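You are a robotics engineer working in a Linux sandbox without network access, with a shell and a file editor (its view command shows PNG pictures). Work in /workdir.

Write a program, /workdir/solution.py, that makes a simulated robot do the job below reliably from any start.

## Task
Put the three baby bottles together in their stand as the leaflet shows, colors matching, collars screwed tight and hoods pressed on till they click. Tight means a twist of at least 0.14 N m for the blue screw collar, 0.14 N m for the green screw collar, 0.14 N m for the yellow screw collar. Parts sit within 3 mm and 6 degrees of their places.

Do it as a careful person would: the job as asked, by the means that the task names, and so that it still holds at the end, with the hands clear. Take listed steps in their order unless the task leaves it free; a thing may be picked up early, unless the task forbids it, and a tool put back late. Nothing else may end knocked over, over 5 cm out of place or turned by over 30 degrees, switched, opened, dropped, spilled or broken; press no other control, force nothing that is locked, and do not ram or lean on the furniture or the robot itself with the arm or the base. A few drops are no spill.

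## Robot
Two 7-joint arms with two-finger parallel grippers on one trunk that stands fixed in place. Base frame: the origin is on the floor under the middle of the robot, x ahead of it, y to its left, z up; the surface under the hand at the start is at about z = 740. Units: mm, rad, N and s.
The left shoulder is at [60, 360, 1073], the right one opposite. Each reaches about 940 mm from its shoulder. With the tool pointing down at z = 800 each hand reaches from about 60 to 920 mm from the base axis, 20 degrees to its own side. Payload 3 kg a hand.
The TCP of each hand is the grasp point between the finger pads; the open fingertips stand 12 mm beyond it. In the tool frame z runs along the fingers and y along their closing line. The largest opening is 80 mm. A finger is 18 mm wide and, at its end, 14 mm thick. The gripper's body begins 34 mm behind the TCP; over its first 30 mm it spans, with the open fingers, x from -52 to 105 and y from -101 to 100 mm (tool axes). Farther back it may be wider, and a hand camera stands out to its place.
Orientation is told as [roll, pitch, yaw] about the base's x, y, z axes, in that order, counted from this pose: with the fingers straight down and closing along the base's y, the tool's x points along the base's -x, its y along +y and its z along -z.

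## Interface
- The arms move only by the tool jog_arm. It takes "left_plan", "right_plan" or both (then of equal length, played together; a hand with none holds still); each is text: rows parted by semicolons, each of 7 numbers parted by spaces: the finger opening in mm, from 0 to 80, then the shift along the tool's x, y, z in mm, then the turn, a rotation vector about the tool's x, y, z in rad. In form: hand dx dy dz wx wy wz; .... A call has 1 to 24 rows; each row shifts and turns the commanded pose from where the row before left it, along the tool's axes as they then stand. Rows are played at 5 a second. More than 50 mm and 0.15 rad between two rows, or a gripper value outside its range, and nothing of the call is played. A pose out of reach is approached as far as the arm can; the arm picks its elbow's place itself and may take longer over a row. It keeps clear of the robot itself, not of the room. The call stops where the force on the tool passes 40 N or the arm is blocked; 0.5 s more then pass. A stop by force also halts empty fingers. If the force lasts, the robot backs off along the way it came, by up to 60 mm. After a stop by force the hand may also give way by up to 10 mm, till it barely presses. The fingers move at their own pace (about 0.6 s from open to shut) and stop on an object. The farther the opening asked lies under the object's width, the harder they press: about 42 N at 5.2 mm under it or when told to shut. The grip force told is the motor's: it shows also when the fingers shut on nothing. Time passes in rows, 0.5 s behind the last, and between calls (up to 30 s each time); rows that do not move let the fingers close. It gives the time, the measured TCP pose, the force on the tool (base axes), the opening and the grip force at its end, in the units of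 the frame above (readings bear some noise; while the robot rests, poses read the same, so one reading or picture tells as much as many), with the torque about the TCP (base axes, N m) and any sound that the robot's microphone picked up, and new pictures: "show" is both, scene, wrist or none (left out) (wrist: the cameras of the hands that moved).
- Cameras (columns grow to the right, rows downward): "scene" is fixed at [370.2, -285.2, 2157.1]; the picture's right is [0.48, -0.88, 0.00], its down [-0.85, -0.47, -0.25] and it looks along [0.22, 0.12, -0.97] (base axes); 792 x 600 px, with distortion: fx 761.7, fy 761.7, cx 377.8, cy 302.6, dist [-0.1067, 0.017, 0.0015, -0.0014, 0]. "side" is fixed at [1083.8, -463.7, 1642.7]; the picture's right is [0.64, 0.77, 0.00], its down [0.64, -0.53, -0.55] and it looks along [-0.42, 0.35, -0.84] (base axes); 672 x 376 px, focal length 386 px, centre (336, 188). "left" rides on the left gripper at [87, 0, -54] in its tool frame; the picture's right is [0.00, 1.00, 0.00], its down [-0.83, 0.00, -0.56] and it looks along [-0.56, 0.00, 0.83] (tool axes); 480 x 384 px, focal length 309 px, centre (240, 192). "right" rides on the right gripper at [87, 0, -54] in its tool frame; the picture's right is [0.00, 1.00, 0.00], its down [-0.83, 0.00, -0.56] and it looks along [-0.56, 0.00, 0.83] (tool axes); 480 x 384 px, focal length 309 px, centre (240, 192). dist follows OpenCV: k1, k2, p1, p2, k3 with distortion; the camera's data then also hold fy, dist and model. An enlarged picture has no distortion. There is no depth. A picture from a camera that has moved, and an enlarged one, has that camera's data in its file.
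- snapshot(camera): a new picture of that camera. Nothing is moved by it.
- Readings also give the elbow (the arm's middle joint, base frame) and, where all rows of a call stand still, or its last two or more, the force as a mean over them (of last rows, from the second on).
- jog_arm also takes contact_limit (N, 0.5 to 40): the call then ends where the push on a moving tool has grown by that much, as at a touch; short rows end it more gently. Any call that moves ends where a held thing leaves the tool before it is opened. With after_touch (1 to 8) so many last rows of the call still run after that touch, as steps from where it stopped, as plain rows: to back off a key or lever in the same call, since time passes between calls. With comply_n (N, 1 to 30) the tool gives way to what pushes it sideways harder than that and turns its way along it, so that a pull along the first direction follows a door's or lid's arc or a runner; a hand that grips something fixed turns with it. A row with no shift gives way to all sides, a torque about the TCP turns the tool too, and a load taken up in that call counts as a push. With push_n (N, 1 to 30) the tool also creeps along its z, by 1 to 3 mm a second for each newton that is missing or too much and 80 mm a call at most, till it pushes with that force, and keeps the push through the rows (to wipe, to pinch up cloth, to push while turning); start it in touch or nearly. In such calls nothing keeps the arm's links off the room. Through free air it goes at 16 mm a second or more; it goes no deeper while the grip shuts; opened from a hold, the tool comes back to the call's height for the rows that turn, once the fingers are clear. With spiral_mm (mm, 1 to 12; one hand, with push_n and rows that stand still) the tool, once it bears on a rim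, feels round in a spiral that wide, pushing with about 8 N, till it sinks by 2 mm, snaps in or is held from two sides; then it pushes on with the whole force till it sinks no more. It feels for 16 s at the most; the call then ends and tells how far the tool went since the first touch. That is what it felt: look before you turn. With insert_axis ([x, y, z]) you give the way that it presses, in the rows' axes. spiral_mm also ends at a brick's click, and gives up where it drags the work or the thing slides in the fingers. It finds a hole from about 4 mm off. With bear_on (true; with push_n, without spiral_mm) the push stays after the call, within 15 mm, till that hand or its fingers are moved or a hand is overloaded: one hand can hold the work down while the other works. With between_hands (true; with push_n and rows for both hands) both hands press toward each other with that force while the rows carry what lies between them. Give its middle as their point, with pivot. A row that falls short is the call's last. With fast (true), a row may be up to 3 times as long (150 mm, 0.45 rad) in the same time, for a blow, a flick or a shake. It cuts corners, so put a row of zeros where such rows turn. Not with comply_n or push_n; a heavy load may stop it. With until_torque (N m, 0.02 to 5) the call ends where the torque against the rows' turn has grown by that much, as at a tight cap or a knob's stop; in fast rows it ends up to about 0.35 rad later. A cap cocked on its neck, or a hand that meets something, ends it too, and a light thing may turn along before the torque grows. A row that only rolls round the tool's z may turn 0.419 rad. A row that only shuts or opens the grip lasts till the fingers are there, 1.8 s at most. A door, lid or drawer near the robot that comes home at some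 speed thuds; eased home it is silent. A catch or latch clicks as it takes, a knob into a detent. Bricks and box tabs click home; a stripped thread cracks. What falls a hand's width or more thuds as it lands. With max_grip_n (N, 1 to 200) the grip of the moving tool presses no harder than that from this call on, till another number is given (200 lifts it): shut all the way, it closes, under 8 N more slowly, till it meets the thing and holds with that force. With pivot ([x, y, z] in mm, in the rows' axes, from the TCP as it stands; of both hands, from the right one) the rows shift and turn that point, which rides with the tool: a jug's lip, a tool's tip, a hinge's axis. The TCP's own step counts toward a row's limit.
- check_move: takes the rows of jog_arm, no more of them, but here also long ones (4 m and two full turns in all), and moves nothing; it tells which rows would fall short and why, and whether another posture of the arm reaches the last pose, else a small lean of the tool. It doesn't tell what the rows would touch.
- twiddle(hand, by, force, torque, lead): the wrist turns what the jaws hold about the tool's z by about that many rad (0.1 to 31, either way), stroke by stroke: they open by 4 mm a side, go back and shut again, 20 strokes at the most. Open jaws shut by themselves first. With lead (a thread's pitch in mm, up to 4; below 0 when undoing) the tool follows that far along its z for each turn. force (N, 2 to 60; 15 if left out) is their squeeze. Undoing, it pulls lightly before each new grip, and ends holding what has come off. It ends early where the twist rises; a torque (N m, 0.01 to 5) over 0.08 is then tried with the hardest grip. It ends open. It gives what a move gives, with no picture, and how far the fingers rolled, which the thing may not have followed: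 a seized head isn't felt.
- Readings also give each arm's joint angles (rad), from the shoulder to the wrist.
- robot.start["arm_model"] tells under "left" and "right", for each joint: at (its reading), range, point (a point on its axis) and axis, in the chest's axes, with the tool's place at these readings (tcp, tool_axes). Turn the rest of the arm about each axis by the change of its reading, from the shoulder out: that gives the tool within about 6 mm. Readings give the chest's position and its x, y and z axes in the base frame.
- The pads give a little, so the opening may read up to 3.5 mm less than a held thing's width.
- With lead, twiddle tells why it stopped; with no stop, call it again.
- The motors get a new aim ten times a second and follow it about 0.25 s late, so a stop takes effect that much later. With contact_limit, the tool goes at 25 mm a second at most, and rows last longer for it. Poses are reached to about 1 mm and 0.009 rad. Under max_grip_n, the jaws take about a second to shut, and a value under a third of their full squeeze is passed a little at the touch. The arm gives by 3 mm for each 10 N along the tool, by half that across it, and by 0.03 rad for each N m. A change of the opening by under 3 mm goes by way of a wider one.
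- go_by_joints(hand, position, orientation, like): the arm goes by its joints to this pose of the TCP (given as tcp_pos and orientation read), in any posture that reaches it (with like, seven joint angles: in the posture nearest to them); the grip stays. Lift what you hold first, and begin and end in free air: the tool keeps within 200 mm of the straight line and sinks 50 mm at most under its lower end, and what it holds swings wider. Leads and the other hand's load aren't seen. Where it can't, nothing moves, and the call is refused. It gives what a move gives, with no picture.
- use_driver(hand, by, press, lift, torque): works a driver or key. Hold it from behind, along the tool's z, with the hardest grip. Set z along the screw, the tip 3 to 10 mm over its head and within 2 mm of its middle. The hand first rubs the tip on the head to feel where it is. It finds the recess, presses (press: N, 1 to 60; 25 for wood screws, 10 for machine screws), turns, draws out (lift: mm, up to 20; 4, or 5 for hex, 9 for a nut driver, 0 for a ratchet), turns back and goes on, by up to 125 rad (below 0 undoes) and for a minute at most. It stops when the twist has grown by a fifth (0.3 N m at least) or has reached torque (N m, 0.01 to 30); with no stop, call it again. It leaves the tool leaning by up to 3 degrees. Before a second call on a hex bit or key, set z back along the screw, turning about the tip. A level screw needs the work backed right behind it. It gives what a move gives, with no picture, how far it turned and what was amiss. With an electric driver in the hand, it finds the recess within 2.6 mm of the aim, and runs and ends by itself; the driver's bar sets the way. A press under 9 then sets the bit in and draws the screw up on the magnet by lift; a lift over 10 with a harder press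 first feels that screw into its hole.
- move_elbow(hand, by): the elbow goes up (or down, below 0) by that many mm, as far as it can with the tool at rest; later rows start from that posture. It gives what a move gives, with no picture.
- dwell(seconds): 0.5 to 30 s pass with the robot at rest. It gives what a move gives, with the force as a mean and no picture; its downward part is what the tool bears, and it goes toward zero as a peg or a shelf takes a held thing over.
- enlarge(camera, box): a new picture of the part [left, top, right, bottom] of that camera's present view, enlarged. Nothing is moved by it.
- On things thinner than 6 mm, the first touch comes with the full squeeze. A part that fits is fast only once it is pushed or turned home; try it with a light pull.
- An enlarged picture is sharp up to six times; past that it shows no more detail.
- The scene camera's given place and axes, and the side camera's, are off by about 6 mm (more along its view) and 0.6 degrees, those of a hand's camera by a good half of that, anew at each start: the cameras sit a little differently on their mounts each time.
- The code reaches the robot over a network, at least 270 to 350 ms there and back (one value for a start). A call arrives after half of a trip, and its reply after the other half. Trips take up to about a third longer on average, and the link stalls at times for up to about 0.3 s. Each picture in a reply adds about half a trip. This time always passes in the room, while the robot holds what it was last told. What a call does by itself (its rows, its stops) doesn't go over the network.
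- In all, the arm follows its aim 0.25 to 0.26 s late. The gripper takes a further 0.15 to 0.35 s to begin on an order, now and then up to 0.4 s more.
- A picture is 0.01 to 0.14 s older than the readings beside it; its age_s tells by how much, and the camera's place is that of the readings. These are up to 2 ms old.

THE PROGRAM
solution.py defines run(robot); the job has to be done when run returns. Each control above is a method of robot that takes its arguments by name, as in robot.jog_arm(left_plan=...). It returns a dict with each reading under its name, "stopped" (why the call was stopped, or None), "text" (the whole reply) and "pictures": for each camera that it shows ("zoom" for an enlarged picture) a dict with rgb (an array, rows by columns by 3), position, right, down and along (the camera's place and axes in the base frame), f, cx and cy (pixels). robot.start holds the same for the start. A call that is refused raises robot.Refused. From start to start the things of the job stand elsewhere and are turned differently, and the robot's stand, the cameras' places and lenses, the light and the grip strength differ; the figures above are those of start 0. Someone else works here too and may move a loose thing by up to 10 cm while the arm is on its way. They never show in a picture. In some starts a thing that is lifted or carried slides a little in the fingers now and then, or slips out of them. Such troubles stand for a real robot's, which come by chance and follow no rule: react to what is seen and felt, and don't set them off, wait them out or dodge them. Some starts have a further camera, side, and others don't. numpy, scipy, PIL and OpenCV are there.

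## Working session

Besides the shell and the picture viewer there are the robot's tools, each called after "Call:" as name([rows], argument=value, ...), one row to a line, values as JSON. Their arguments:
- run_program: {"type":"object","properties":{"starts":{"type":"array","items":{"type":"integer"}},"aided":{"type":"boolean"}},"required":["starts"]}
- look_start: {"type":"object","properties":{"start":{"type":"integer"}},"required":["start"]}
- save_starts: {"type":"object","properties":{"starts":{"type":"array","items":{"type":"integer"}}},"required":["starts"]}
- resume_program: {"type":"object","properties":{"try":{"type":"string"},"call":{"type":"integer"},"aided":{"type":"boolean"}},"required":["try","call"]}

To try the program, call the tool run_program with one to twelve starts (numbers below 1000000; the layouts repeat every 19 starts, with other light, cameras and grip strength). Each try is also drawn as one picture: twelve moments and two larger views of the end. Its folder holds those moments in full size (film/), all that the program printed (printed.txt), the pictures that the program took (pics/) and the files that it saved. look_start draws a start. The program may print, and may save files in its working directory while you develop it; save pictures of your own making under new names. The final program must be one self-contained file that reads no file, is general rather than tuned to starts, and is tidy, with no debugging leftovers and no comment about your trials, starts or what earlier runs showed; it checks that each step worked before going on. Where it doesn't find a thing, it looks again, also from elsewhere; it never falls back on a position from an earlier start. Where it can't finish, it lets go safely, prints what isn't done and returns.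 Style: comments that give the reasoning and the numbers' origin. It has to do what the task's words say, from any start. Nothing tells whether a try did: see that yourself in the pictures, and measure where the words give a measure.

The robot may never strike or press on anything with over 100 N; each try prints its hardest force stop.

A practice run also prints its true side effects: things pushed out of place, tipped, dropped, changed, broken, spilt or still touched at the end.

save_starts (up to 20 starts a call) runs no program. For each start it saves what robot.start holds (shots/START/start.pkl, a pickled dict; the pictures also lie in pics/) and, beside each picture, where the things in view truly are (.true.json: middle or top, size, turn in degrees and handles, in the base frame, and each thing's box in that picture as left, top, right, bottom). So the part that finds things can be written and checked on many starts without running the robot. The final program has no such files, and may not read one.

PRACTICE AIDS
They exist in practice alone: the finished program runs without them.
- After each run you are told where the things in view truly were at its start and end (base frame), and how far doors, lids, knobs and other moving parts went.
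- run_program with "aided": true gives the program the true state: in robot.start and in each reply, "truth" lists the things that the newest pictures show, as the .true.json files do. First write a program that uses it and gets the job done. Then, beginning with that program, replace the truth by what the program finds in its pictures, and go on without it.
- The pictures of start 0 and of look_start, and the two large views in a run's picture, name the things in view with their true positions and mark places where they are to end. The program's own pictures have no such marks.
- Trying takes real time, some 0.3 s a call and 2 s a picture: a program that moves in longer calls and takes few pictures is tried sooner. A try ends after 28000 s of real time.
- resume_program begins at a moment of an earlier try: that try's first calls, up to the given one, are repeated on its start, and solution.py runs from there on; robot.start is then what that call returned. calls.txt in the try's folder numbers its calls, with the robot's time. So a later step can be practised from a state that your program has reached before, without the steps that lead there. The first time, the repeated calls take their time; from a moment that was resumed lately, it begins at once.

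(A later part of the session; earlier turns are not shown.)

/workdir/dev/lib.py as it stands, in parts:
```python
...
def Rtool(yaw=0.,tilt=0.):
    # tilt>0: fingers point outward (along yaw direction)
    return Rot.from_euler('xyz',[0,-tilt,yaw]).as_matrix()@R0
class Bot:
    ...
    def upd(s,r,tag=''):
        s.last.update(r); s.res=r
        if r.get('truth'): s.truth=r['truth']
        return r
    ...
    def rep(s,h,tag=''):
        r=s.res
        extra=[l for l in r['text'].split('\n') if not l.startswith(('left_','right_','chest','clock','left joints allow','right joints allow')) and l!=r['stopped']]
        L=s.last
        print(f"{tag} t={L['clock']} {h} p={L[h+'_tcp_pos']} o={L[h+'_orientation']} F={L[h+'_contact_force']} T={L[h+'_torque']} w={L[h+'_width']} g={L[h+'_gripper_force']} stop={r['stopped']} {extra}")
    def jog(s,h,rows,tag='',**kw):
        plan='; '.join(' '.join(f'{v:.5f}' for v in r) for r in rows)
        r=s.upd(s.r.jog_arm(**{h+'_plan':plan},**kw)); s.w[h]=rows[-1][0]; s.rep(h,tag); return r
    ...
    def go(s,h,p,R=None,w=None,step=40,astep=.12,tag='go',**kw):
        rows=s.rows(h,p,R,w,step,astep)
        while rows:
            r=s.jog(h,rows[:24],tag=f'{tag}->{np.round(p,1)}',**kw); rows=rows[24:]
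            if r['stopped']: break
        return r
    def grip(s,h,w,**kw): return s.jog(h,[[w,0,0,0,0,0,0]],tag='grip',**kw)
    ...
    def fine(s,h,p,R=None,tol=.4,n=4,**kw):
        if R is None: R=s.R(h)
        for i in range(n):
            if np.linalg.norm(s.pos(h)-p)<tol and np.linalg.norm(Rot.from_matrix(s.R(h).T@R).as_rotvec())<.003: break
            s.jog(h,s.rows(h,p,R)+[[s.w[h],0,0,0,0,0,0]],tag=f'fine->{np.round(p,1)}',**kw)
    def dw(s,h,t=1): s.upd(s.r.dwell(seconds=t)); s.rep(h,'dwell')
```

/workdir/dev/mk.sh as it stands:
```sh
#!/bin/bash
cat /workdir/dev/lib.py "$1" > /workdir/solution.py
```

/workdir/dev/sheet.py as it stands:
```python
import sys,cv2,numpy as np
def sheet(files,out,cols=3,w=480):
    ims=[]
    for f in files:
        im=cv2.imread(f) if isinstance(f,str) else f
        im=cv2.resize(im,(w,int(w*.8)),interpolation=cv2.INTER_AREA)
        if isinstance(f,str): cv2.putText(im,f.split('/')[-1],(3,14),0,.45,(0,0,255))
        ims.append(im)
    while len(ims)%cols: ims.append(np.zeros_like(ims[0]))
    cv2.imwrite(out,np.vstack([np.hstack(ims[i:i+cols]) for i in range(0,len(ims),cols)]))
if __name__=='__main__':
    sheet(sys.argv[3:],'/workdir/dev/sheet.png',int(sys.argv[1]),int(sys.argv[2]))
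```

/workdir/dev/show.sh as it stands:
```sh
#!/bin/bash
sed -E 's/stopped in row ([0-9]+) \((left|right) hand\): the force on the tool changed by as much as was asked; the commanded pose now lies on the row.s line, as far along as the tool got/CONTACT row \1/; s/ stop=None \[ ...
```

```bash
cd /workdir; dev/show.sh 006 | grep -v -E 'TRUTH.*(761.0|762.0)\]' | cut -c1-260 | sed -E 's/   TRUTH yellow (baby|screw) / /' | tr '\n' '~' | sed 's/~ bottle/ | B/g; s/~ collar/ | C/g' | tr '~' '\n'
```

```text
 t=158.9 right p=[704.3,-57.2,863.6] o=[-0.001,-0.007,-0.293] F=[-0.4,0.0,7.8] T=[-0.03,0.0,0.02] w=46.4 g=27.2 | B [705.0,-57.0,800.0] -9.0 0 [746.0,854.0] | C [705.0,-57.0,858.0] 83.0 0 [850.0,866.0]
 t=160.8 right p=[704.7,-57.4,863.5] o=[0.002,-0.005,-0.591] F=[-0.5,-0.3,7.5] T=[-0.12,0.0,0.01] w=46.4 g=27.3 | B [705.0,-58.0,800.0] -9.0 0 [746.0,854.0] | C [705.0,-58.0,858.0] 65.0 0 [850.0,866.0]
 t=162.7 right p=[704.2,-57.4,863.3] o=[0.003,-0.001,-0.897] F=[-0.4,-0.2,9.1] T=[-0.13,0.04,0.03] w=46.4 g=26.4 | B [705.0,-58.0,800.0] -10.0 0 [746.0,854.0] | C [705.0,-58.0,858.0] 48.0 0 [849.0,866.0]
 t=164.6 right p=[704.4,-57.3,863.3] o=[0.003,-0.002,-1.196] F=[-0.9,0.0,6.8] T=[-0.08,0.08,0.0] w=46.4 g=27.2 | B [705.0,-58.0,800.0] -10.0 0 [746.0,854.0] | C [704.0,-58.0,857.0] 31.0 0 [849.0,866.0]
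grip t=166.9 right p=[704.2,-57.0,863.3] o=[0.002,-0.004,-1.196] F=[-0.1,-0.4,-0.2] T=[-0.03,-0.01,0.0] w=57.4 g=0.1
 t=169.3 right p=[704.0,-58.3,858.1] o=[-0.003,-0.002,0.602] F=[0.1,0.1,-0.2] T=[0.01,0.05,-0.03] w=57.4 g=0.0 | B [705.0,-58.0,800.0] -10.0 0 [746.0,854.0] | C [705.0,-58.0,858.0] 31.0 0 [850.0,866.0]
grip t=171.4 right p=[704.0,-58.3,858.2] o=[-0.004,-0.002,0.6] F=[0.9,0.9,-0.2] T=[-0.01,0.0,0.02] w=47.3 g=29.6
 t=172.9 right p=[704.6,-58.0,857.9] o=[-0.004,-0.008,0.302] F=[-2.1,0.4,8.2] T=[-0.02,0.02,0.02] w=47.3 g=30.1 | B [705.0,-58.0,800.0] -11.0 0 [746.0,854.0] | C [706.0,-58.0,857.0] 14.0 0 [849.0,865.0]
 t=174.8 right p=[704.9,-58.4,857.9] o=[0.001,-0.007,0.004] F=[0.2,-0.6,9.2] T=[-0.11,-0.02,0.0] w=47.3 g=30.3 | B [705.0,-58.0,800.0] -11.0 0 [746.0,854.0] | C [706.0,-58.0,857.0] -3.0 0 [849.0,865.0]
 t=176.7 right p=[704.8,-58.2,857.7] o=[0.0,-0.009,-0.297] F=[-0.8,0.6,8.6] T=[-0.08,0.06,0.03] w=47.3 g=30.2 | B [706.0,-58.0,800.0] -12.0 0 [746.0,854.0] | C [706.0,-58.0,857.0] -21.0 0 [849.0,865.0]
 t=178.7 right p=[704.8,-58.2,857.6] o=[0.002,-0.005,-0.595] F=[-1.3,-0.1,8.5] T=[-0.08,0.05,-0.01] w=47.3 g=30.2 | B [706.0,-58.0,800.0] -12.0 1 [746.0,854.0] | C [706.0,-59.0,857.0] -38.0 1 [849.0,865.0]
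 t=180.7 right p=[704.9,-58.1,857.5] o=[0.002,-0.003,-0.897] F=[-1.5,0.0,6.9] T=[-0.08,0.11,0.02] w=47.3 g=30.7 | B [706.0,-58.0,800.0] -12.0 0 [746.0,854.0] | C [706.0,-59.0,857.0] -55.0 1 [849.0,865.0]
 t=182.6 right p=[704.8,-57.6,857.3] o=[0.001,-0.005,-1.194] F=[-0.5,0.0,6.4] T=[-0.05,0.14,0.0] w=47.3 g=30.4 | B [705.0,-58.0,800.0] -12.0 0 [746.0,854.0] | C [705.0,-58.0,857.0] -72.0 0 [848.0,865.0]
grip t=185.0 right p=[704.8,-57.6,857.4] o=[0.0,-0.005,-1.194] F=[0.5,-0.1,0.0] T=[0.03,0.01,0.02] w=58.2 g=0.1
 t=187.5 right p=[705.0,-58.7,855.7] o=[-0.005,-0.007,0.608] F=[1.7,-1.8,6.5] T=[0.03,0.04,-0.01] w=58.2 g=0.0 | B [705.0,-58.0,800.0] -12.0 0 [746.0,854.0] | C [705.0,-58.0,857.0] -71.0 0 [848.0,865.0]
grip t=189.8 right p=[705.1,-58.5,855.9] o=[-0.002,-0.007,0.607] F=[-0.6,0.6,6.8] T=[0.0,0.1,0.01] w=46.1 g=30.5
 t=191.3 right p=[705.2,-58.2,855.7] o=[-0.003,-0.005,0.311] F=[0.8,-0.1,9.1] T=[0.02,-0.06,-0.03] w=46.1 g=30.1 | B [706.0,-58.0,800.0] -13.0 0 [746.0,854.0] | C [706.0,-58.0,856.0] -88.0 0 [848.0,865.0]
 t=193.4 right p=[705.3,-58.1,855.6] o=[-0.002,-0.005,0.012] F=[-1.1,1.7,8.9] T=[0.02,0.02,0.06] w=46.1 g=30.6 | B [706.0,-58.0,800.0] -14.0 0 [746.0,854.0] | C [706.0,-58.0,856.0] -105.0 0 [848.0,864.0]
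 t=195.4 right p=[704.9,-57.9,855.6] o=[0.002,-0.007,-0.287] F=[0.1,1.2,6.3] T=[-0.01,0.04,0.07] w=46.1 g=30.7 | B [705.0,-58.0,800.0] -18.0 0 [746.0,854.0] | C [705.0,-58.0,856.0] -123.0 0 [848.0,865.0]
 t=197.4 right p=[705.5,-58.6,855.6] o=[0.003,-0.003,-0.588] F=[-0.1,1.0,7.7] T=[-0.12,-0.04,0.05] w=46.1 g=30.5 | B [706.0,-58.0,800.0] -33.0 0 [746.0,854.0] | C [706.0,-59.0,856.0] -140.0 1 [848.0,865.0]
 t=199.4 right p=[705.1,-58.2,855.6] o=[0.003,-0.005,-0.888] F=[-0.8,1.0,7.5] T=[-0.07,0.09,0.04] w=46.1 g=30.0 | B [705.0,-58.0,800.0] -47.0 0 [746.0,854.0] | C [705.0,-59.0,856.0] -157.0 0 [848.0,865.0]
 t=201.3 right p=[705.3,-58.2,855.6] o=[0.003,-0.006,-1.187] F=[-0.6,-0.9,7.4] T=[-0.07,0.14,0.07] w=46.1 g=30.0 | B [706.0,-58.0,800.0] -63.0 0 [746.0,854.0] | C [705.0,-59.0,856.0] -174.0 0 [848.0,865.0]
```

```bash
cd /workdir; cat >> dev/lib.py <<'E'
    def tr(s,names,cam='right'):
        r=s.upd(s.r.snapshot(camera=cam)); out=[]
        for t in r['truth']:
            if any(k in t['name'] for k in names) and t['centre'][2]>763 or ('stand' in names and 'stand' in t['name']): out.append(f"{t['name'][:3]+t['name'].split()[-1][:3]} {t['centre']} y{t['yaw']} t{t['tilt']}")
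        print('      T:',' | '.join(out))
E
cat > dev/e4.py <<'E'
def run(robot):
    b=Bot(robot); h='right'
    Z=[0,0,0,0,0,0,0]
    b.w[h]=0
    N=['yellow b','yellow s','stand']
    for push in (15,22,30):
        b.grip(h,58)
        b.jog(h,[[58,0,0,-1,0,0,-.3]]*4+[[58,0,0,0,0,0,0]]*2)
        b.fine(h,[705.3,-58.2,860],n=2)
        b.grip(h,0,max_grip_n=200)
        b.jog(h,[Z]*6,push_n=push)
        b.tr(N)
        for k in range(6):
            b.jog(h,[[0,0,0,0,0,0,.05]]*4,push_n=push)
            b.tr(N)
        b.dw(h); b.dw(h)
    print(b.res['text'])
    for k in range(8):
        b.jog(h,[[0,0,0,0,0,0,-.05]]*3,push_n=push)
        b.tr(N)
    print(b.res['text'])
E
dev/mk.sh dev/e4.py
```

```text
(no output)
```

Call:
resume_program(try="006_start13", call=147, aided=true)

```text
start 13: the program ran to its end; ended at 298 s after 79 calls; force stops 0; side effects: bb collar yellow is still touched; bb nipple green is still touched; picture: runs/007_start13/film.png
truly, at the start (base frame, mm): baby bottle stand middle [703.0, 18.0, 754.0], turned -90.0 degrees; blue baby bottle middle [597.0, 264.0, 794.0], turned -10.0 degrees; bottle nipple middle [699.0, 262.0, 761.0], turned -39.0 degrees; green baby bottle middle [763.0, -196.0, 794.0], turned 87.0 degrees; bottle nipple middle [647.0, -240.0, 761.0], turned -83.0 degrees; yellow baby bottle middle [785.0, -303.0, 794.0], turned 6.0 degrees; bottle nipple middle [788.0, 83.0, 761.0], turned -93.0 degrees; blue screw collar middle [633.0, -162.0, 748.0], turned 129.0 degrees; blue bottle hood middle [579.0, 376.0, 762.0], turned 118.0 degrees; green screw collar middle [576.0, 55.0, 748.0], turned 15.0 degrees; green bottle hood middle [683.0, -342.0, 762.0], turned -9.0 degrees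; yellow screw collar middle [569.0, -288.0, 748.0], turned 99.0 degrees; yellow bottle hood middle [779.0, 226.0, 762.0], turned -123.0 degrees
truly, at the end (base frame, mm): baby bottle stand middle [708.0, 19.0, 754.0], turned -90.0 degrees; blue baby bottle middle [597.0, 264.0, 794.0], turned -10.0 degrees; bottle nipple middle [699.0, 262.0, 761.0], turned -39.0 degrees; green baby bottle middle [763.0, -196.0, 794.0], turned 87.0 degrees; bottle nipple middle [711.0, -57.0, 869.0], turned -144.0 degrees; yellow baby bottle middle [710.0, -57.0, 800.0], turned -63.0 degrees; bottle nipple middle [788.0, 83.0, 761.0], turned -93.0 degrees; blue screw collar middle [633.0, -162.0, 748.0], turned 129.0 degrees; blue bottle hood middle [579.0, 376.0, 762.0], turned 118.0 degrees; green screw collar middle [576.0, 55.0, 748.0], turned 15.0 degrees; green bottle hood middle [683.0, -342.0, 762.0], turned -9.0 degrees; yellow screw collar middle [710.0, -57.0, 855.0], turned 47.0 degrees; yellow bottle hood middle [779.0, 226.0, 762.0], turned -123.0 degrees; leaflet middle [980.0, 45.0, 873.0], turned -105.0 degrees
 -1.176]
right_contact_force: [-3.1, 1.2, 30.3]
right_mean force: [-3.07, 0.36, 29.63]
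right_torque: [-0.36, 0.27, 0.03]
right_width: 45.8
right_gripper_force: 32.2
right_joint angles: [0.583, 0.77, -0.178, 1.51, 0.155, 0.857, 1.531]
right_elbow: [301.2, -219.3, 1243.6]
chest position: [-0.5, 0.1, 1073.0]
chest axes: [[1.0, 0.0, 0.0008], [0.0, 1.0, -0.0001], [-0.0008, 0.0001, 1.0]]
 t=283.5 right p=[708.3, -56.6, 855.0] o=[0.018, -0.009, -1.033] F=[-5.0, -1.6, 29.5] T=[-0.32, 0.27, -0.04] w=45.8 g=31.7 stop=None []
      T: babsta [708.0, 19.0, 754.0] y-90.0 t0 | yelbot [709.0, -58.0, 800.0] y-71.0 t0 | yelcol [709.0, -58.0, 854.0] y-13.0 t0
 t=285.4 right p=[708.0, -56.6, 855.0] o=[0.019, -0.013, -0.885] F=[-3.0, -1.0, 31.2] T=[-0.28, 0.2, -0.12] w=45.8 g=31.6 stop=None []
      T: babsta [708.0, 19.0, 754.0] y-90.0 t0 | yelbot [709.0, -58.0, 800.0] y-69.0 t0 | yelcol [709.0, -58.0, 854.0] y-5.0 t0
 t=287.4 right p=[708.1, -56.7, 855.1] o=[0.019, -0.012, -0.739] F=[-2.7, -0.6, 30.1] T=[-0.22, 0.17, -0.18] w=45.8 g=32.2 stop=None []
      T: babsta [708.0, 19.0, 754.0] y-90.0 t0 | yelbot [709.0, -58.0, 800.0] y-68.0 t0 | yelcol [709.0, -58.0, 854.0] y4.0 t0
 t=289.2 right p=[708.3, -56.7, 855.1] o=[0.016, -0.012, -0.583] F=[-5.9, -0.7, 30.4] T=[-0.27, 0.27, -0.06] w=45.8 g=32.0 stop=None []
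      T: babsta [708.0, 19.0, 754.0] y-90.0 t0 | yelbot [709.0, -57.0, 800.0] y-67.0 t0 | yelcol [710.0, -57.0, 855.0] y13.0 t0
 t=291.1 right p=[708.2, -57.0, 855.2] o=[0.019, -0.014, -0.435] F=[-3.1, -0.6, 30.6] T=[-0.19, 0.22, -0.07] w=45.8 g=31.9 stop=None []
      T: babsta [708.0, 19.0, 754.0] y-90.0 t0 | yelbot [710.0, -57.0, 800.0] y-66.0 t0 | yelcol [710.0, -58.0, 855.0] y21.0 t0
 t=293.0 right p=[708.2, -56.9, 855.2] o=[0.017, -0.017, -0.283] F=[-3.8, -1.8, 30.0] T=[-0.15, 0.17, -0.01] w=45.8 g=32.2 stop=None []
      T: babsta [708.0, 19.0, 754.0] y-90.0 t0 | yelbot [710.0, -57.0, 800.0] y-65.0 t0 | yelcol [710.0, -57.0, 855.0] y30.0 t0
 t=295.0 right p=[708.5, -56.7, 855.4] o=[0.016, -0.019, -0.136] F=[-4.5, -2.2, 31.5] T=[-0.16, 0.16, -0.06] w=45.8 g=32.1 stop=None []
      T: babsta [708.0, 19.0, 754.0] y-90.0 t0 | yelbot [710.0, -57.0, 800.0] y-64.0 t0 | yelcol [710.0, -57.0, 855.0] y38.0 t0
 t=297.0 right p=[708.5, -56.6, 855.5] o=[0.012, -0.022, 0.012] F=[-3.0, -1.4, 29.2] T=[0.02, 0.03, -0.03] w=45.8 g=32.2 stop=None []
      T: babsta [708.0, 19.0, 754.0] y-90.0 t0 | yelbot [710.0, -57.0, 800.0] y-63.0 t0 | yelcol [710.0, -57.0, 855.0] y47.0 t0
taken
```

```bash
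cd /workdir; dev/show.sh 007 | cut -c1-260 | tr '\n' '~' | sed 's/~      T:/ |/g; s/\.0,/,/g; s/\.0\]/]/g' | tr '~' '\n' | head -48
```

```text
grip t=202.3 right p=[705.3,-57.9,855.7] o=[0.001,-0.004,-1.187] F=[0.2,1.4,0.7] T=[-0.03,0.04,-0.01] w=58.0 g=0.1
 t=204.3 right p=[705.1,-58.7,855.9] o=[0.004,-0.005,0.009] F=[-0.9,-0.5,4.2] T=[0.02,-0.02,0.03] w=58.0 g=0.1
fine->[705.3 -58.2 860. ] t=205.6 right p=[704.2,-57.9,857.7] o=[0.002,-0.005,0.006] F=[-0.9,-0.2,0.6] T=[-0.01,0.04,0] w=58.0 g=0.1
fine->[705.3 -58.2 860. ] t=206.8 right p=[706.4,-59.5,860.4] o=[0.002,-0.005,0.006] F=[0.1,0.5,0.5] T=[0,-0.02,0] w=58.0 g=0.1
grip t=208.8 right p=[706.3,-59.5,860.3] o=[0.002,-0.005,0.006] F=[-0.1,-0.1,0.5] T=[-0.02,-0.02,0.03] w=46.9 g=34.0
 t=210.8 right p=[707.5,-58.6,859.9] o=[-0.002,-0.01,0.005] F=[-3,-1.7,14.3] T=[-0.17,0.05,0.03] w=46.9 g=33.6 | babsta [705,18,754] y-90.0 t0 | yelbot [706,-58,800] y-59.0 t1 | yelcol [707,-59,856] y-173.0 t1
 t=212.8 right p=[707.9,-58.6,859.8] o=[0,-0.007,-0.19] F=[-2.5,-0.4,15.3] T=[-0.1,0.05,0.02] w=46.9 g=33.9 | babsta [705,18,754] y-90.0 t0 | yelbot [707,-58,800] y-59.0 t1 | yelcol [708,-58,856] y176.0 t1
 t=215.0 right p=[707.4,-58.8,859.6] o=[0.003,-0.007,-0.387] F=[-2.3,-1.4,13.5] T=[-0.25,0.04,0] w=46.9 g=34.0 | babsta [705,18,754] y-90.0 t0 | yelbot [707,-58,800] y-60.0 t1 | yelcol [707,-59,856] y164.0 t1
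 t=217.0 right p=[707.7,-58.7,859.5] o=[0.003,-0.003,-0.592] F=[-3.4,-1.5,14.3] T=[-0.22,0.09,0.02] w=46.9 g=33.9 | babsta [705,18,754] y-90.0 t0 | yelbot [707,-58,800] y-60.0 t1 | yelcol [707,-58,856] y153.0 t1
 t=219.2 right p=[707.5,-58.6,859.3] o=[0.002,-0.005,-0.787] F=[-3.2,-1.8,15.2] T=[-0.18,0.16,-0.02] w=46.9 g=34.2 | babsta [706,18,754] y-90.0 t0 | yelbot [707,-58,800] y-60.0 t0 | yelcol [707,-58,856] y142.0 t0
 t=221.4 right p=[707.4,-58.6,859.2] o=[0.002,-0.004,-0.986] F=[-2.7,-0.6,14.4] T=[-0.14,0.17,0.01] w=46.9 g=33.9 | babsta [706,18,754] y-90.0 t0 | yelbot [707,-58,800] y-61.0 t0 | yelcol [707,-58,856] y130.0 t0
 t=223.5 right p=[707.3,-58.5,859.1] o=[0.002,-0.002,-1.189] F=[-3.7,-1.3,14.5] T=[-0.09,0.2,0.03] w=46.9 g=33.6 | babsta [706,18,754] y-90.0 t0 | yelbot [707,-58,800] y-61.0 t0 | yelcol [707,-58,855] y119.0 t0
dwell t=225.9 right p=[707.4,-58.5,859.1] o=[0.002,-0.002,-1.19] F=[-3,-1.1,14.6] T=[-0.12,0.16,-0.01] w=46.9 g=33.7
dwell t=227.7 right p=[707.4,-58.5,859.1] o=[0.002,-0.002,-1.19] F=[-2.6,-0.9,14.7] T=[-0.08,0.15,0] w=46.9 g=34.0
grip t=229.6 right p=[707,-58.5,857.9] o=[0,-0.002,-1.19] F=[0,1,0.7] T=[-0.02,0.02,0] w=57.8 g=0.1
 t=231.6 right p=[707,-58.8,856] o=[0,-0.005,0.011] F=[0.3,0.6,3.4] T=[0.02,0.02,0.01] w=57.8 g=0.1
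fine->[705.3 -58.2 860. ] t=232.9 right p=[705.1,-59.5,857.8] o=[-0.002,-0.002,0.007] F=[-0.2,-1.6,0] T=[0,0.01,0.02] w=57.8 g=0.1
fine->[705.3 -58.2 860. ] t=234.1 right p=[704.7,-57.4,860.3] o=[0.005,-0.007,0.014] F=[1,-0.2,1.2] T=[0.02,-0.04,-0.04] w=57.8 g=0.0
grip t=235.8 right p=[704.7,-57.5,860.2] o=[0.007,-0.007,0.014] F=[0.3,0,0.4] T=[0.01,0.04,0.02] w=47.2 g=34.0
 t=237.8 right p=[706.9,-56.9,860.1] o=[0.005,-0.016,0.013] F=[-4.8,-3.2,22.1] T=[-0.11,0.03,0] w=47.2 g=33.7 | babsta [706,18,754] y-90.0 t0 | yelbot [708,-58,800] y-61.0 t1 | yelcol [709,-57,856] y119.0 t1
 t=240.0 right p=[707,-56.6,860] o=[0.005,-0.015,-0.181] F=[-3.5,-2.6,22.5] T=[-0.11,0,0.05] w=47.2 g=34.1 | babsta [706,18,754] y-90.0 t0 | yelbot [708,-57,800] y-61.0 t1 | yelcol [709,-57,856] y108.0 t1
 t=242.1 right p=[706.5,-56.5,859.6] o=[0.012,-0.016,-0.386] F=[-3.5,-1.8,21.8] T=[-0.18,-0.02,0.01] w=47.1 g=34.3 | babsta [706,18,754] y-90.0 t0 | yelbot [707,-57,800] y-62.0 t1 | yelcol [708,-57,855] y96.0 t1
 t=244.2 right p=[706.9,-56.3,859.1] o=[0.012,-0.009,-0.583] F=[-4.1,-1.8,20.8] T=[-0.08,0.02,0.02] w=47.0 g=34.3 | babsta [706,18,754] y-90.0 t0 | yelbot [708,-57,800] y-62.0 t1 | yelcol [708,-57,855] y85.0 t1
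 t=246.2 right p=[707.1,-56.4,858.9] o=[0.015,-0.005,-0.784] F=[-2.9,-1.8,20.8] T=[-0.08,-0.01,0] w=47.0 g=33.9 | babsta [706,18,754] y-90.0 t0 | yelbot [708,-57,800] y-62.0 t1 | yelcol [708,-57,855] y73.0 t1
 t=248.3 right p=[707.4,-55.9,858.7] o=[0.012,-0.004,-0.981] F=[-3.2,-1.3,20.1] T=[-0.14,0.04,-0.01] w=47.0 g=34.0 | babsta [706,18,754] y-90.0 t0 | yelbot [708,-57,800] y-63.0 t1 | yelcol [708,-57,855] y62.0 t1
 t=250.4 right p=[707.4,-56,858.6] o=[0.017,-0.002,-1.18] F=[-0.9,-0.6,20.2] T=[-0.05,-0.01,0] w=47.0 g=33.9 | babsta [706,18,754] y-90.0 t0 | yelbot [708,-57,800] y-63.0 t0 | yelcol [708,-57,855] y50.0 t0
dwell t=252.8 right p=[707.4,-56,858.6] o=[0.017,-0.002,-1.18] F=[-1.7,-1.4,19.8] T=[-0.04,0.01,-0.02] w=47.0 g=34.1
dwell t=254.6 right p=[707.3,-55.8,858.7] o=[0.017,-0.002,-1.18] F=[-0.9,-0.9,19.3] T=[-0.02,0,0] w=47.0 g=33.5
grip t=256.5 right p=[707.2,-56.2,858] o=[0.017,-0.002,-1.18] F=[-0.2,-0.2,0.1] T=[-0.01,0,0] w=57.8 g=0.1
 t=258.5 right p=[706.5,-56.1,855.6] o=[0.007,-0.014,0.017] F=[-0.8,-1.1,9.6] T=[-0.02,-0.04,-0.02] w=57.8 g=0.1
fine->[705.3 -58.2 860. ] t=259.8 right p=[704.7,-58.6,856.1] o=[0.005,-0.009,0.016] F=[1.3,1,4.4] T=[-0.03,-0.01,0] w=57.8 g=0.0
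fine->[705.3 -58.2 860. ] t=261.0 right p=[704.8,-58.9,857.7] o=[0.004,-0.007,0.014] F=[0.8,0.9,0.3] T=[0.01,0.01,0] w=57.8 g=0.1
grip t=263.0 right p=[704.9,-58.7,857.8] o=[0.004,-0.007,0.014] F=[-0.6,-0.2,0.3] T=[0.01,0,0.01] w=46.6 g=33.7
 t=265.0 right p=[707.2,-57.3,855.4] o=[0.007,-0.021,0.014] F=[-5.6,-3,29.2] T=[-0.14,0.07,0.01] w=45.8 g=32.0 | babsta [707,18,754] y-90.0 t0 | yelbot [708,-57,800] y-63.0 t1 | yelcol [709,-57,855] y47.0 t1
 t=267.2 right p=[707.4,-57.3,855.3] o=[0.009,-0.021,-0.178] F=[-5.3,-0.8,28.9] T=[-0.29,-0.01,0.05] w=45.8 g=32.0 | babsta [707,18,754] y-90.0 t0 | yelbot [708,-57,800] y-64.0 t1 | yelcol [709,-58,855] y36.0 t1
 t=269.3 right p=[707.6,-57.2,855.2] o=[0.009,-0.019,-0.374] F=[-5.7,-1.4,29.6] T=[-0.35,0.03,0.1] w=45.8 g=32.1 | babsta [707,18,754] y-90.0 t0 | yelbot [709,-57,800] y-65.0 t1 | yelcol [709,-58,855] y25.0 t1
 t=271.4 right p=[707.9,-57.1,855] o=[0.011,-0.018,-0.576] F=[-4.3,-2.3,29.2] T=[-0.55,0.19,0.1] w=45.8 g=32.2 | babsta [707,18,754] y-90.0 t0 | yelbot [709,-58,800] y-66.0 t1 | yelcol [709,-58,855] y13.0 t1
 t=273.5 right p=[708,-56.8,855] o=[0.012,-0.016,-0.777] F=[-6.1,-2.2,29.8] T=[-0.6,0.14,0.17] w=45.8 g=31.9 | babsta [707,19,754] y-90.0 t0 | yelbot [709,-57,800] y-69.0 t1 | yelcol [709,-58,855] y1.0 t1
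 t=275.6 right p=[707.9,-56.6,855] o=[0.014,-0.016,-0.972] F=[-5.1,-1,29.8] T=[-0.49,0.29,0.19] w=45.8 g=32.3 | babsta [707,19,754] y-90.0 t0 | yelbot [709,-57,800] y-71.0 t1 | yelcol [709,-58,854] y-10.0 t1
 t=277.8 right p=[708.2,-56.9,855] o=[0.018,-0.007,-1.173] F=[-3.8,0,29.6] T=[-0.42,0.17,0.13] w=45.8 g=31.9 | babsta [708,19,754] y-90.0 t0 | yelbot [709,-58,800] y-74.0 t1 | yelcol [709,-58,854] y-21.0 t1
dwell t=280.2 right p=[708.1,-57,855] o=[0.019,-0.005,-1.176] F=[-3.5,0.1,29.8] T=[-0.38,0.3,0.04] w=45.8 g=31.9
dwell t=282.0 right p=[708.2,-57.1,855] o=[0.019,-0.005,-1.176] F=[-3.1,1.2,30.3] T=[-0.36,0.27,0.03] w=45.8 g=32.2
clock: 282.0
left_tcp_pos: [400.7,449,1051]
left_orientation: [0,0,0]
left_contact_force: [0.4,0.3,0.4]
left_mean force: [0.14,-0.09,-0.3]
left_torque: [0.01,0.02,0]
```

```bash
cd /workdir; cat > dev/e5.py <<'E'
def run(robot):
    b=Bot(robot); h='right'
    Z=[0,0,0,0,0,0,0]
    b.w[h]=0
    N=['yellow b','yellow s','stand']
    c=[704.5,-57.5]
    b.upd(robot.twiddle(hand=h,by=6.3,force=25,lead=3)); b.rep(h,'twiddle'); b.tr(N)
    b.w[h]=56
    b.go(h,[*c,875],Rtool(.9),w=56)
    b.grip(h,43)
    b.fine(h,[*c,875],n=2)
    robot.enlarge(camera='right',box=[130,190,350,384])
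    b.go(h,[*c,862],step=2,contact_limit=4)
    b.jog(h,[[43,0,0,0,0,0,0]]*3,push_n=8)
    b.grip(h,0,max_grip_n=200)
    robot.enlarge(camera='right',box=[130,190,350,384])
    b.jog(h,[Z]*6,push_n=30); b.tr(N)
    for tq in (.05,.1,.15,.2,.25,.3,.35):
        b.jog(h,[[0,0,0,0,0,0,.04]]*12,push_n=30,until_torque=tq,tag=f'tq{tq}')
        b.tr(N)
        b.dw(h,3)
    for tq in (.1,.15,.2,.25):
        b.jog(h,[[0,0,0,0,0,0,-.04]]*8,push_n=30,until_torque=tq,tag=f'tq-{tq}')
        b.tr(N)
        b.dw(h,3)
E
dev/mk.sh dev/e5.py
cat > dev/s2.sh <<'E'
#!/bin/bash
/workdir/dev/show.sh $1 | tr '\n' '~' | sed 's/~      T:/ |/g; s/\.0,/,/g; s/\.0\]/]/g; s/\.0 / /g' | tr '~' '\n' | cut -c1-${2:-330}
E
chmod +x dev/s2.sh
```

```text
(no output)
```

Call:
resume_program(try="004_start13", call=107, aided=true)

```text
start 13: the program ran to its end; ended at 285 s after 46 calls; force stops 0; side effects: bb collar yellow is still touched; picture: runs/008_start13/film.png
truly, at the start (base frame, mm): baby bottle stand middle [703.0, 18.0, 754.0], turned -90.0 degrees; blue baby bottle middle [597.0, 264.0, 794.0], turned -10.0 degrees; bottle nipple middle [699.0, 262.0, 761.0], turned -39.0 degrees; green baby bottle middle [763.0, -196.0, 794.0], turned 87.0 degrees; bottle nipple middle [647.0, -240.0, 761.0], turned -83.0 degrees; yellow baby bottle middle [785.0, -303.0, 794.0], turned 6.0 degrees; bottle nipple middle [788.0, 83.0, 761.0], turned -93.0 degrees; blue screw collar middle [633.0, -162.0, 748.0], turned 129.0 degrees; blue bottle hood middle [579.0, 376.0, 762.0], turned 118.0 degrees; green screw collar middle [576.0, 55.0, 748.0], turned 15.0 degrees; green bottle hood middle [683.0, -342.0, 762.0], turned -9.0 degrees; yellow screw collar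 middle [569.0, -288.0, 748.0], turned 99.0 degrees; yellow bottle hood middle [779.0, 226.0, 762.0], turned -123.0 degrees
truly, at the end (base frame, mm): baby bottle stand middle [707.0, 20.0, 754.0], turned -90.0 degrees; blue baby bottle middle [597.0, 264.0, 794.0], turned -10.0 degrees; bottle nipple middle [699.0, 262.0, 761.0], turned -39.0 degrees; green baby bottle middle [763.0, -196.0, 794.0], turned 87.0 degrees; bottle nipple middle [706.0, -55.0, 869.0], turned 30.0 degrees; yellow baby bottle middle [707.0, -55.0, 800.0], turned 105.0 degrees; bottle nipple middle [788.0, 83.0, 761.0], turned -93.0 degrees; blue screw collar middle [633.0, -162.0, 748.0], turned 129.0 degrees; blue bottle hood middle [579.0, 376.0, 762.0], turned 118.0 degrees; green screw collar middle [576.0, 55.0, 748.0], turned 15.0 degrees; green bottle hood middle [683.0, -342.0, 762.0], turned -9.0 degrees; yellow screw collar middle [707.0, -55.0, 856.0], turned -6.0 degrees; yellow bottle hood middle [779.0, 226.0, 762.0], turned -123.0 degrees; leaflet middle [980.0, 45.0, 873.0], turned -105.0 degrees
T=[-0.07, 0.26, 0.02] w=39.9 g=33.5 stop=None []
      T: babsta [707.0, 20.0, 754.0] y-90.0 t0 | yelbot [708.0, -55.0, 800.0] y101.0 t1 | yelcol [708.0, -55.0, 855.0] y-67.0 t1
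dwell t=250.6 right p=[707.6, -56.3, 870.5] o=[0.003, 0.006, -1.981] F=[-4.6, -4.3, 31.6] T=[-0.04, 0.23, 0.0] w=39.9 g=33.6 stop=None []
tq0.35 t=252.7 right p=[706.9, -56.6, 870.4] o=[0.005, 0.007, -2.199] F=[-1.5, -2.2, 28.8] T=[-0.08, 0.18, -0.02] w=39.9 g=33.7 stop=None ['right hand out of reach, approached as far as the arm can: row 6 (row 6: joint 7 at its end (1 is at the shoulder); short by 0.0 mm and 0.017 rad)']
      T: babsta [707.0, 20.0, 754.0] y-90.0 t0 | yelbot [708.0, -55.0, 800.0] y101.0 t0 | yelcol [708.0, -55.0, 855.0] y-79.0 t0
dwell t=257.0 right p=[706.7, -56.6, 870.4] o=[0.007, 0.009, -2.199] F=[-1.3, -0.8, 29.2] T=[-0.02, 0.13, 0.02] w=39.9 g=34.0 stop=None []
tq-0.1 t=260.2 right p=[707.2, -56.3, 870.6] o=[0.009, 0.004, -1.887] F=[-1.5, -1.8, 32.0] T=[0.05, 0.23, -0.06] w=39.9 g=33.5 stop=None []
      T: babsta [707.0, 20.0, 754.0] y-90.0 t0 | yelbot [708.0, -55.0, 800.0] y102.0 t0 | yelcol [708.0, -55.0, 855.0] y-61.0 t0
dwell t=264.6 right p=[707.3, -56.2, 870.5] o=[0.009, 0.004, -1.885] F=[-1.7, -2.7, 31.9] T=[0.03, 0.24, 0.0] w=39.9 g=33.5 stop=None []
tq-0.15 t=267.1 right p=[707.2, -56.6, 870.7] o=[0.01, 0.003, -1.564] F=[1.2, -2.0, 29.8] T=[-0.01, 0.11, -0.05] w=39.9 g=34.2 stop=None []
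      T: babsta [707.0, 20.0, 754.0] y-90.0 t0 | yelbot [708.0, -55.0, 800.0] y103.0 t0 | yelcol [707.0, -55.0, 856.0] y-43.0 t1
dwell t=271.4 right p=[707.1, -56.6, 870.7] o=[0.009, 0.003, -1.562] F=[0.8, -1.8, 29.8] T=[-0.02, 0.12, -0.02] w=39.9 g=33.4 stop=None []
tq-0.2 t=273.9 right p=[707.4, -56.6, 870.8] o=[0.011, -0.002, -1.246] F=[1.7, -1.4, 30.9] T=[-0.04, 0.07, 0.01] w=39.9 g=33.7 stop=None []
      T: babsta [707.0, 20.0, 754.0] y-90.0 t0 | yelbot [707.0, -55.0, 800.0] y104.0 t0 | yelcol [707.0, -55.0, 856.0] y-25.0 t1
dwell t=278.3 right p=[707.2, -56.7, 870.8] o=[0.009, 0.0, -1.245] F=[1.2, -1.4, 30.1] T=[0.01, 0.1, -0.01] w=39.9 g=33.9 stop=None []
tq-0.25 t=280.7 right p=[707.7, -56.4, 871.1] o=[0.007, -0.005, -0.925] F=[0.7, -1.8, 31.7] T=[-0.02, 0.17, -0.02] w=39.9 g=33.6 stop=None []
      T: babsta [707.0, 20.0, 754.0] y-90.0 t0 | yelbot [707.0, -55.0, 800.0] y105.0 t0 | yelcol [707.0, -55.0, 856.0] y-6.0 t0
dwell t=285.0 right p=[707.6, -56.4, 871.0] o=[0.007, -0.005, -0.923] F=[0.5, -1.0, 32.1] T=[-0.02, 0.18, 0.04] w=39.9 g=34.0 stop=None []
```

```bash
cd /workdir; dev/s2.sh 008 400; ls runs/008*/pics | grep zoom
```

```text
twiddle t=189.3 right p=[704.5,-57.7,863.5] o=[0.007,-0.009,-0.016] F=[0.2,1.2,0.1] T=[-0.02,0.04,-0.01] w=70.6 g=0.1 stop=None ['fingers rolled: 6.301','strokes: 4'] | babsta [705,18,754] y-90 t0 | yelbot [704,-58,800] y104 t0 | yelcol [704,-58,857] y99 t0
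go->[704.5 -57.5 875. ] t=192.8 right p=[703.8,-57.9,874.4] o=[-0.005,0,0.895] F=[1.1,-0.3,0.1] T=[0.01,0.01,0.02] w=55.4 g=0.1
grip t=194.4 right p=[703.8,-58,874.4] o=[-0.005,0,0.904] F=[-0.2,0.6,-0.3] T=[-0.01,-0.04,0] w=43.5 g=0.1
fine->[704.5 -57.5 875. ] t=195.6 right p=[704.5,-57.2,874.4] o=[-0.005,0,0.904] F=[0.5,-0.1,-0.4] T=[0,-0.03,0] w=43.5 g=0.1
fine->[704.5 -57.5 875. ] t=196.9 right p=[704.5,-57.3,875.5] o=[-0.005,0,0.904] F=[0.1,-0.2,-0.5] T=[0.03,0.01,0] w=43.5 g=0.1
go->[704.5 -57.5 862. ] t=198.9 right p=[704.9,-56.4,872.4] o=[-0.003,0.002,0.904] F=[0.7,-0.4,1] T=[-0.02,0.05,-0.02] w=43.5 g=0.1 stop=CONTACT row 3 []
 t=200.3 right p=[705.3,-56.2,872.2] o=[-0.003,-0.001,0.904] F=[-1.6,-1.4,7.8] T=[0.04,0.13,0.02] w=43.8 g=0.3
grip t=202.3 right p=[705.8,-56.1,872.5] o=[-0.002,-0.005,0.899] F=[-0.8,0.2,8.5] T=[0.02,0.07,0.01] w=39.9 g=33.8
 t=204.7 right p=[707.4,-55,872.1] o=[-0.003,-0.01,0.899] F=[-5.4,-2.3,29.8] T=[-0.01,0.31,0.03] w=39.9 g=34.5 | babsta [705,18,754] y-90 t0 | yelbot [706,-57,800] y104 t1 | yelcol [706,-56,857] y99 t1
tq0.05 t=208.4 right p=[707.9,-55.6,871.9] o=[-0.006,-0.008,0.417] F=[-3.2,-2.8,28.4] T=[-0.15,0.1,-0.01] w=39.9 g=34 | babsta [705,18,754] y-90 t0 | yelbot [706,-57,800] y103 t1 | yelcol [706,-57,857] y71 t1
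dwell t=212.8 right p=[708,-55.6,871.8] o=[-0.004,-0.008,0.416] F=[-2.5,-2.8,28.5] T=[-0.14,0.15,0.02] w=39.9 g=34.2
tq0.1 t=216 right p=[708.4,-56.4,871.9] o=[-0.004,-0.007,-0.059] F=[-4.8,-5.1,30.2] T=[-0.26,0.23,0.02] w=39.9 g=33.7 | babsta [705,18,754] y-90 t0 | yelbot [706,-57,800] y102 t1 | yelcol [707,-56,856] y43 t1
dwell t=220.4 right p=[708.5,-56.3,871.8] o=[-0.003,-0.007,-0.061] F=[-4.5,-2.9,30.6] T=[-0.21,0.19,0.03] w=39.9 g=33.5
tq0.15 t=223.6 right p=[708.1,-57.2,871.1] o=[-0.002,-0.007,-0.539] F=[-3.9,-4.8,28.9] T=[-0.38,0.3,0.02] w=39.9 g=34.4 | babsta [706,19,754] y-90 t0 | yelbot [706,-56,800] y102 t0 | yelcol [707,-56,856] y16 t0
dwell t=228 right p=[708.2,-56.9,871.1] o=[0,-0.007,-0.539] F=[-3.4,-4.3,30.4] T=[-0.32,0.32,0.01] w=39.9 g=34.2
tq0.2 t=231.2 right p=[708.1,-57.3,870.9] o=[0,-0.004,-1.023] F=[-4,-5.4,30.4] T=[-0.23,0.44,-0.04] w=39.9 g=34.5 | babsta [706,19,754] y-90 t0 | yelbot [707,-56,800] y102 t0 | yelcol [707,-56,856] y-12 t0
dwell t=235.5 right p=[708,-57.1,870.9] o=[0.002,-0.005,-1.021] F=[-4.2,-4.9,29.3] T=[-0.2,0.37,0.06] w=39.9 g=34.0
tq0.25 t=238.8 right p=[707.6,-57,870.7] o=[0.004,-0.003,-1.496] F=[-5.8,-5.7,29.8] T=[-0.18,0.46,0.02] w=39.9 g=33.9 | babsta [706,19,754] y-90 t0 | yelbot [707,-56,800] y101 t1 | yelcol [707,-55,856] y-39 t1
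dwell t=243 right p=[707.8,-56.8,870.7] o=[0.004,-0.002,-1.498] F=[-4.6,-4.6,29.9] T=[-0.13,0.41,0.02] w=39.9 g=32.7
tq0.3 t=246.3 right p=[707.5,-56.5,870.5] o=[0.002,0.004,-1.979] F=[-5,-3.8,31.3] T=[-0.07,0.26,0.02] w=39.9 g=33.5 | babsta [707,20,754] y-90 t0 | yelbot [708,-55,800] y101 t1 | yelcol [708,-55,855] y-67 t1
dwell t=250.6 right p=[707.6,-56.3,870.5] o=[0.003,0.006,-1.981] F=[-4.6,-4.3,31.6] T=[-0.04,0.23,0] w=39.9 g=33.6
tq0.35 t=252.7 right p=[706.9,-56.6,870.4] o=[0.005,0.007,-2.199] F=[-1.5,-2.2,28.8] T=[-0.08,0.18,-0.02] w=39.9 g=33.7 stop=None ['right hand out of reach,approached as far as the arm can: row 6 (row 6: joint 7 at its end (1 is at the shoulder); short by 0 mm and 0.017 rad)'] | babsta [707,20,754] y-90 t0 | yelbot [708,-55,800] y101 t0 | yelcol [708,-55,855] y-79 t0
dwell t=257 right p=[706.7,-56.6,870.4] o=[0.007,0.009,-2.199] F=[-1.3,-0.8,29.2] T=[-0.02,0.13,0.02] w=39.9 g=34.0
tq-0.1 t=260.2 right p=[707.2,-56.3,870.6] o=[0.009,0.004,-1.887] F=[-1.5,-1.8,32] T=[0.05,0.23,-0.06] w=39.9 g=33.5 | babsta [707,20,754] y-90 t0 | yelbot [708,-55,800] y102 t0 | yelcol [708,-55,855] y-61 t0
dwell t=264.6 right p=[707.3,-56.2,870.5] o=[0.009,0.004,-1.885] F=[-1.7,-2.7,31.9] T=[0.03,0.24,0] w=39.9 g=33.5
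tq-0.15 t=267.1 right p=[707.2,-56.6,870.7] o=[0.01,0.003,-1.564] F=[1.2,-2,29.8] T=[-0.01,0.11,-0.05] w=39.9 g=34.2 | babsta [707,20,754] y-90 t0 | yelbot [708,-55,800] y103 t0 | yelcol [707,-55,856] y-43 t1
dwell t=271.4 right p=[707.1,-56.6,870.7] o=[0.009,0.003,-1.562] F=[0.8,-1.8,29.8] T=[-0.02,0.12,-0.02] w=39.9 g=33.4
tq-0.2 t=273.9 right p=[707.4,-56.6,870.8] o=[0.011,-0.002,-1.246] F=[1.7,-1.4,30.9] T=[-0.04,0.07,0.01] w=39.9 g=33.7 | babsta [707,20,754] y-90 t0 | yelbot [707,-55,800] y104 t0 | yelcol [707,-55,856] y-25 t1
dwell t=278.3 right p=[707.2,-56.7,870.8] o=[0.009,0,-1.245] F=[1.2,-1.4,30.1] T=[0.01,0.1,-0.01] w=39.9 g=33.9
tq-0.25 t=280.7 right p=[707.7,-56.4,871.1] o=[0.007,-0.005,-0.925] F=[0.7,-1.8,31.7] T=[-0.02,0.17,-0.02] w=39.9 g=33.6 | babsta [707,20,754] y-90 t0 | yelbot [707,-55,800] y105 t0 | yelcol [707,-55,856] y-6 t0
dwell t=285 right p=[707.6,-56.4,871] o=[0.007,-0.005,-0.923] F=[0.5,-1,32.1] T=[-0.02,0.18,0.04] w=39.9 g=34.0
144_zoom.json
144_zoom.png
149_zoom.json
149_zoom.png
```

```bash
cd /workdir; cat > dev/e6.py <<'E'
def run(robot):
    b=Bot(robot); h='right'
    Z=[0,0,0,0,0,0,0]
    b.w[h]=0
    N=['yellow b','yellow s','stand']
    c=[706.5,-55.3]
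    for k in range(2):
        b.jog(h,[[50,0,0,0,0,0,0]]*3+[[50,0,0,-8,0,0,0]]*2)
        b.go(h,[*c,880],Rtool(.9),w=43)
        b.fine(h,[*c,877],n=2)
        b.jog(h,[[43,0,0,0,0,0,0]]*6,push_n=8)
        b.grip(h,0,max_grip_n=200)
        b.jog(h,[Z]*6,push_n=30); b.tr(N)
        if k==0: b.jog(h,[[0,0,0,0,0,0,.2]]*14,push_n=30); b.tr(N)
    for tq in (.05,.1,.15,.2,.25,.3,.35):
        b.jog(h,[[0,0,0,0,0,0,.04]]*10,push_n=30,until_torque=tq,tag=f'tq{tq}')
        b.tr(N)
        b.dw(h,3)
    for tq in (.1,.15,.2,.25,.3):
        b.jog(h,[[0,0,0,0,0,0,-.04]]*8,push_n=30,until_torque=tq,tag=f'tq-{tq}')
        b.tr(N)
        b.dw(h,3)
E
dev/mk.sh dev/e6.py; tail -1 runs/008*/calls.txt; cd runs/008*/pics;  python3 /workdir/dev/sheet.py 2 600 144_zoom.png 149_zoom.png
```

```text
153 285.0 s dwell
```

Call:
resume_program(try="008_start13", call=153, aided=true)

```text
start 13: the program ran to its end; ended at 406 s after 54 calls; force stops 0; side effects: bb collar yellow is still touched; picture: runs/009_start13/film.png
truly, at the start (base frame, mm): baby bottle stand middle [703.0, 18.0, 754.0], turned -90.0 degrees; blue baby bottle middle [597.0, 264.0, 794.0], turned -10.0 degrees; bottle nipple middle [699.0, 262.0, 761.0], turned -39.0 degrees; green baby bottle middle [763.0, -196.0, 794.0], turned 87.0 degrees; bottle nipple middle [647.0, -240.0, 761.0], turned -83.0 degrees; yellow baby bottle middle [785.0, -303.0, 794.0], turned 6.0 degrees; bottle nipple middle [788.0, 83.0, 761.0], turned -93.0 degrees; blue screw collar middle [633.0, -162.0, 748.0], turned 129.0 degrees; blue bottle hood middle [579.0, 376.0, 762.0], turned 118.0 degrees; green screw collar middle [576.0, 55.0, 748.0], turned 15.0 degrees; green bottle hood middle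 [683.0, -342.0, 762.0], turned -9.0 degrees; yellow screw collar middle [569.0, -288.0, 748.0], turned 99.0 degrees; yellow bottle hood middle [779.0, 226.0, 762.0], turned -123.0 degrees
truly, at the end (base frame, mm): baby bottle stand middle [708.0, 22.0, 754.0], turned -89.0 degrees; blue baby bottle middle [597.0, 264.0, 794.0], turned -10.0 degrees; bottle nipple middle [699.0, 262.0, 761.0], turned -39.0 degrees; green baby bottle middle [763.0, -196.0, 794.0], turned 87.0 degrees; bottle nipple middle [708.0, -54.0, 869.0], turned -69.0 degrees; yellow baby bottle middle [708.0, -54.0, 800.0], turned 7.0 degrees; bottle nipple middle [788.0, 83.0, 761.0], turned -93.0 degrees; blue screw collar middle [633.0, -162.0, 748.0], turned 129.0 degrees; blue bottle hood middle [579.0, 376.0, 762.0], turned 118.0 degrees; green screw collar middle [576.0, 55.0, 748.0], turned 15.0 degrees; green bottle hood middle [683.0, -342.0, 762.0], turned -9.0 degrees; yellow screw collar middle [708.0, -54.0, 854.0], turned 27.0 degrees; yellow bottle hood middle [779.0, 226.0, 762.0], turned -123.0 degrees; leaflet middle [980.0, 45.0, 873.0], turned -105.0 degrees
1.499] F=[-2.6, -2.1, 28.3] T=[0.01, 0.03, 0.0] w=45.8 g=32.8 stop=None []
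tq0.35 t=366.2 right p=[708.8, -55.3, 859.8] o=[0.0, 0.014, -1.896] F=[-3.5, -3.1, 30.5] T=[-0.05, -0.01, 0.03] w=45.8 g=32.8 stop=None []
      T: babsta [707.0, 21.0, 754.0] y-90.0 t0 | yelbot [709.0, -54.0, 800.0] y2.0 t1 | yelcol [709.0, -53.0, 853.0] y-64.0 t1
dwell t=370.5 right p=[709.0, -55.2, 859.7] o=[0.002, 0.014, -1.896] F=[-3.4, -3.5, 30.6] T=[-0.02, 0.04, 0.0] w=45.8 g=33.1 stop=None []
tq-0.1 t=373.7 right p=[709.1, -55.4, 859.8] o=[0.005, 0.014, -1.585] F=[-1.7, -3.1, 29.3] T=[-0.01, 0.05, -0.06] w=45.8 g=32.7 stop=None []
      T: babsta [708.0, 21.0, 754.0] y-89.0 t0 | yelbot [709.0, -54.0, 800.0] y3.0 t0 | yelcol [709.0, -53.0, 853.0] y-46.0 t0
dwell t=378.1 right p=[709.0, -55.2, 859.8] o=[0.005, 0.014, -1.585] F=[-1.5, -1.3, 29.6] T=[0.02, 0.05, 0.01] w=45.8 g=33.2 stop=None []
tq-0.15 t=380.4 right p=[709.2, -55.0, 859.9] o=[0.009, 0.009, -1.262] F=[-0.7, -2.0, 29.9] T=[-0.04, 0.14, 0.0] w=45.8 g=33.2 stop=None []
      T: babsta [708.0, 22.0, 754.0] y-89.0 t0 | yelbot [709.0, -53.0, 800.0] y4.0 t0 | yelcol [709.0, -53.0, 854.0] y-28.0 t0
dwell t=384.8 right p=[709.2, -54.9, 859.9] o=[0.009, 0.009, -1.262] F=[-0.2, -1.5, 30.0] T=[0.0, 0.17, -0.03] w=45.8 g=32.8 stop=None []
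tq-0.2 t=387.3 right p=[709.4, -54.7, 860.1] o=[0.012, 0.005, -0.941] F=[-1.1, -2.1, 30.1] T=[-0.05, 0.22, 0.02] w=45.8 g=33.0 stop=None []
      T: babsta [708.0, 22.0, 754.0] y-89.0 t0 | yelbot [709.0, -53.0, 800.0] y5.0 t0 | yelcol [708.0, -53.0, 854.0] y-9.0 t0
dwell t=391.7 right p=[709.5, -54.6, 860.0] o=[0.011, 0.005, -0.939] F=[-0.5, -1.9, 30.1] T=[-0.04, 0.15, -0.04] w=45.8 g=32.4 stop=None []
tq-0.25 t=394.1 right p=[709.5, -54.5, 860.1] o=[0.014, -0.002, -0.623] F=[0.4, -0.7, 30.1] T=[-0.04, 0.14, -0.05] w=45.8 g=33.3 stop=None []
      T: babsta [708.0, 22.0, 754.0] y-89.0 t0 | yelbot [708.0, -53.0, 800.0] y6.0 t0 | yelcol [708.0, -53.0, 854.0] y9.0 t0
dwell t=398.4 right p=[709.4, -54.5, 860.1] o=[0.014, -0.002, -0.622] F=[0.3, 0.2, 30.5] T=[-0.01, 0.14, 0.02] w=45.8 g=33.0 stop=None []
tq-0.3 t=400.9 right p=[709.9, -54.5, 860.2] o=[0.014, 0.0, -0.303] F=[0.5, -0.3, 29.3] T=[-0.09, 0.08, -0.04] w=45.8 g=32.8 stop=None []
      T: babsta [708.0, 22.0, 754.0] y-89.0 t0 | yelbot [708.0, -54.0, 800.0] y7.0 t0 | yelcol [708.0, -54.0, 854.0] y27.0 t0
dwell t=405.5 right p=[709.8, -54.5, 860.2] o=[0.014, 0.0, -0.303] F=[0.7, 0.1, 29.9] T=[-0.13, 0.1, -0.02] w=45.8 g=32.8 stop=None []
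```

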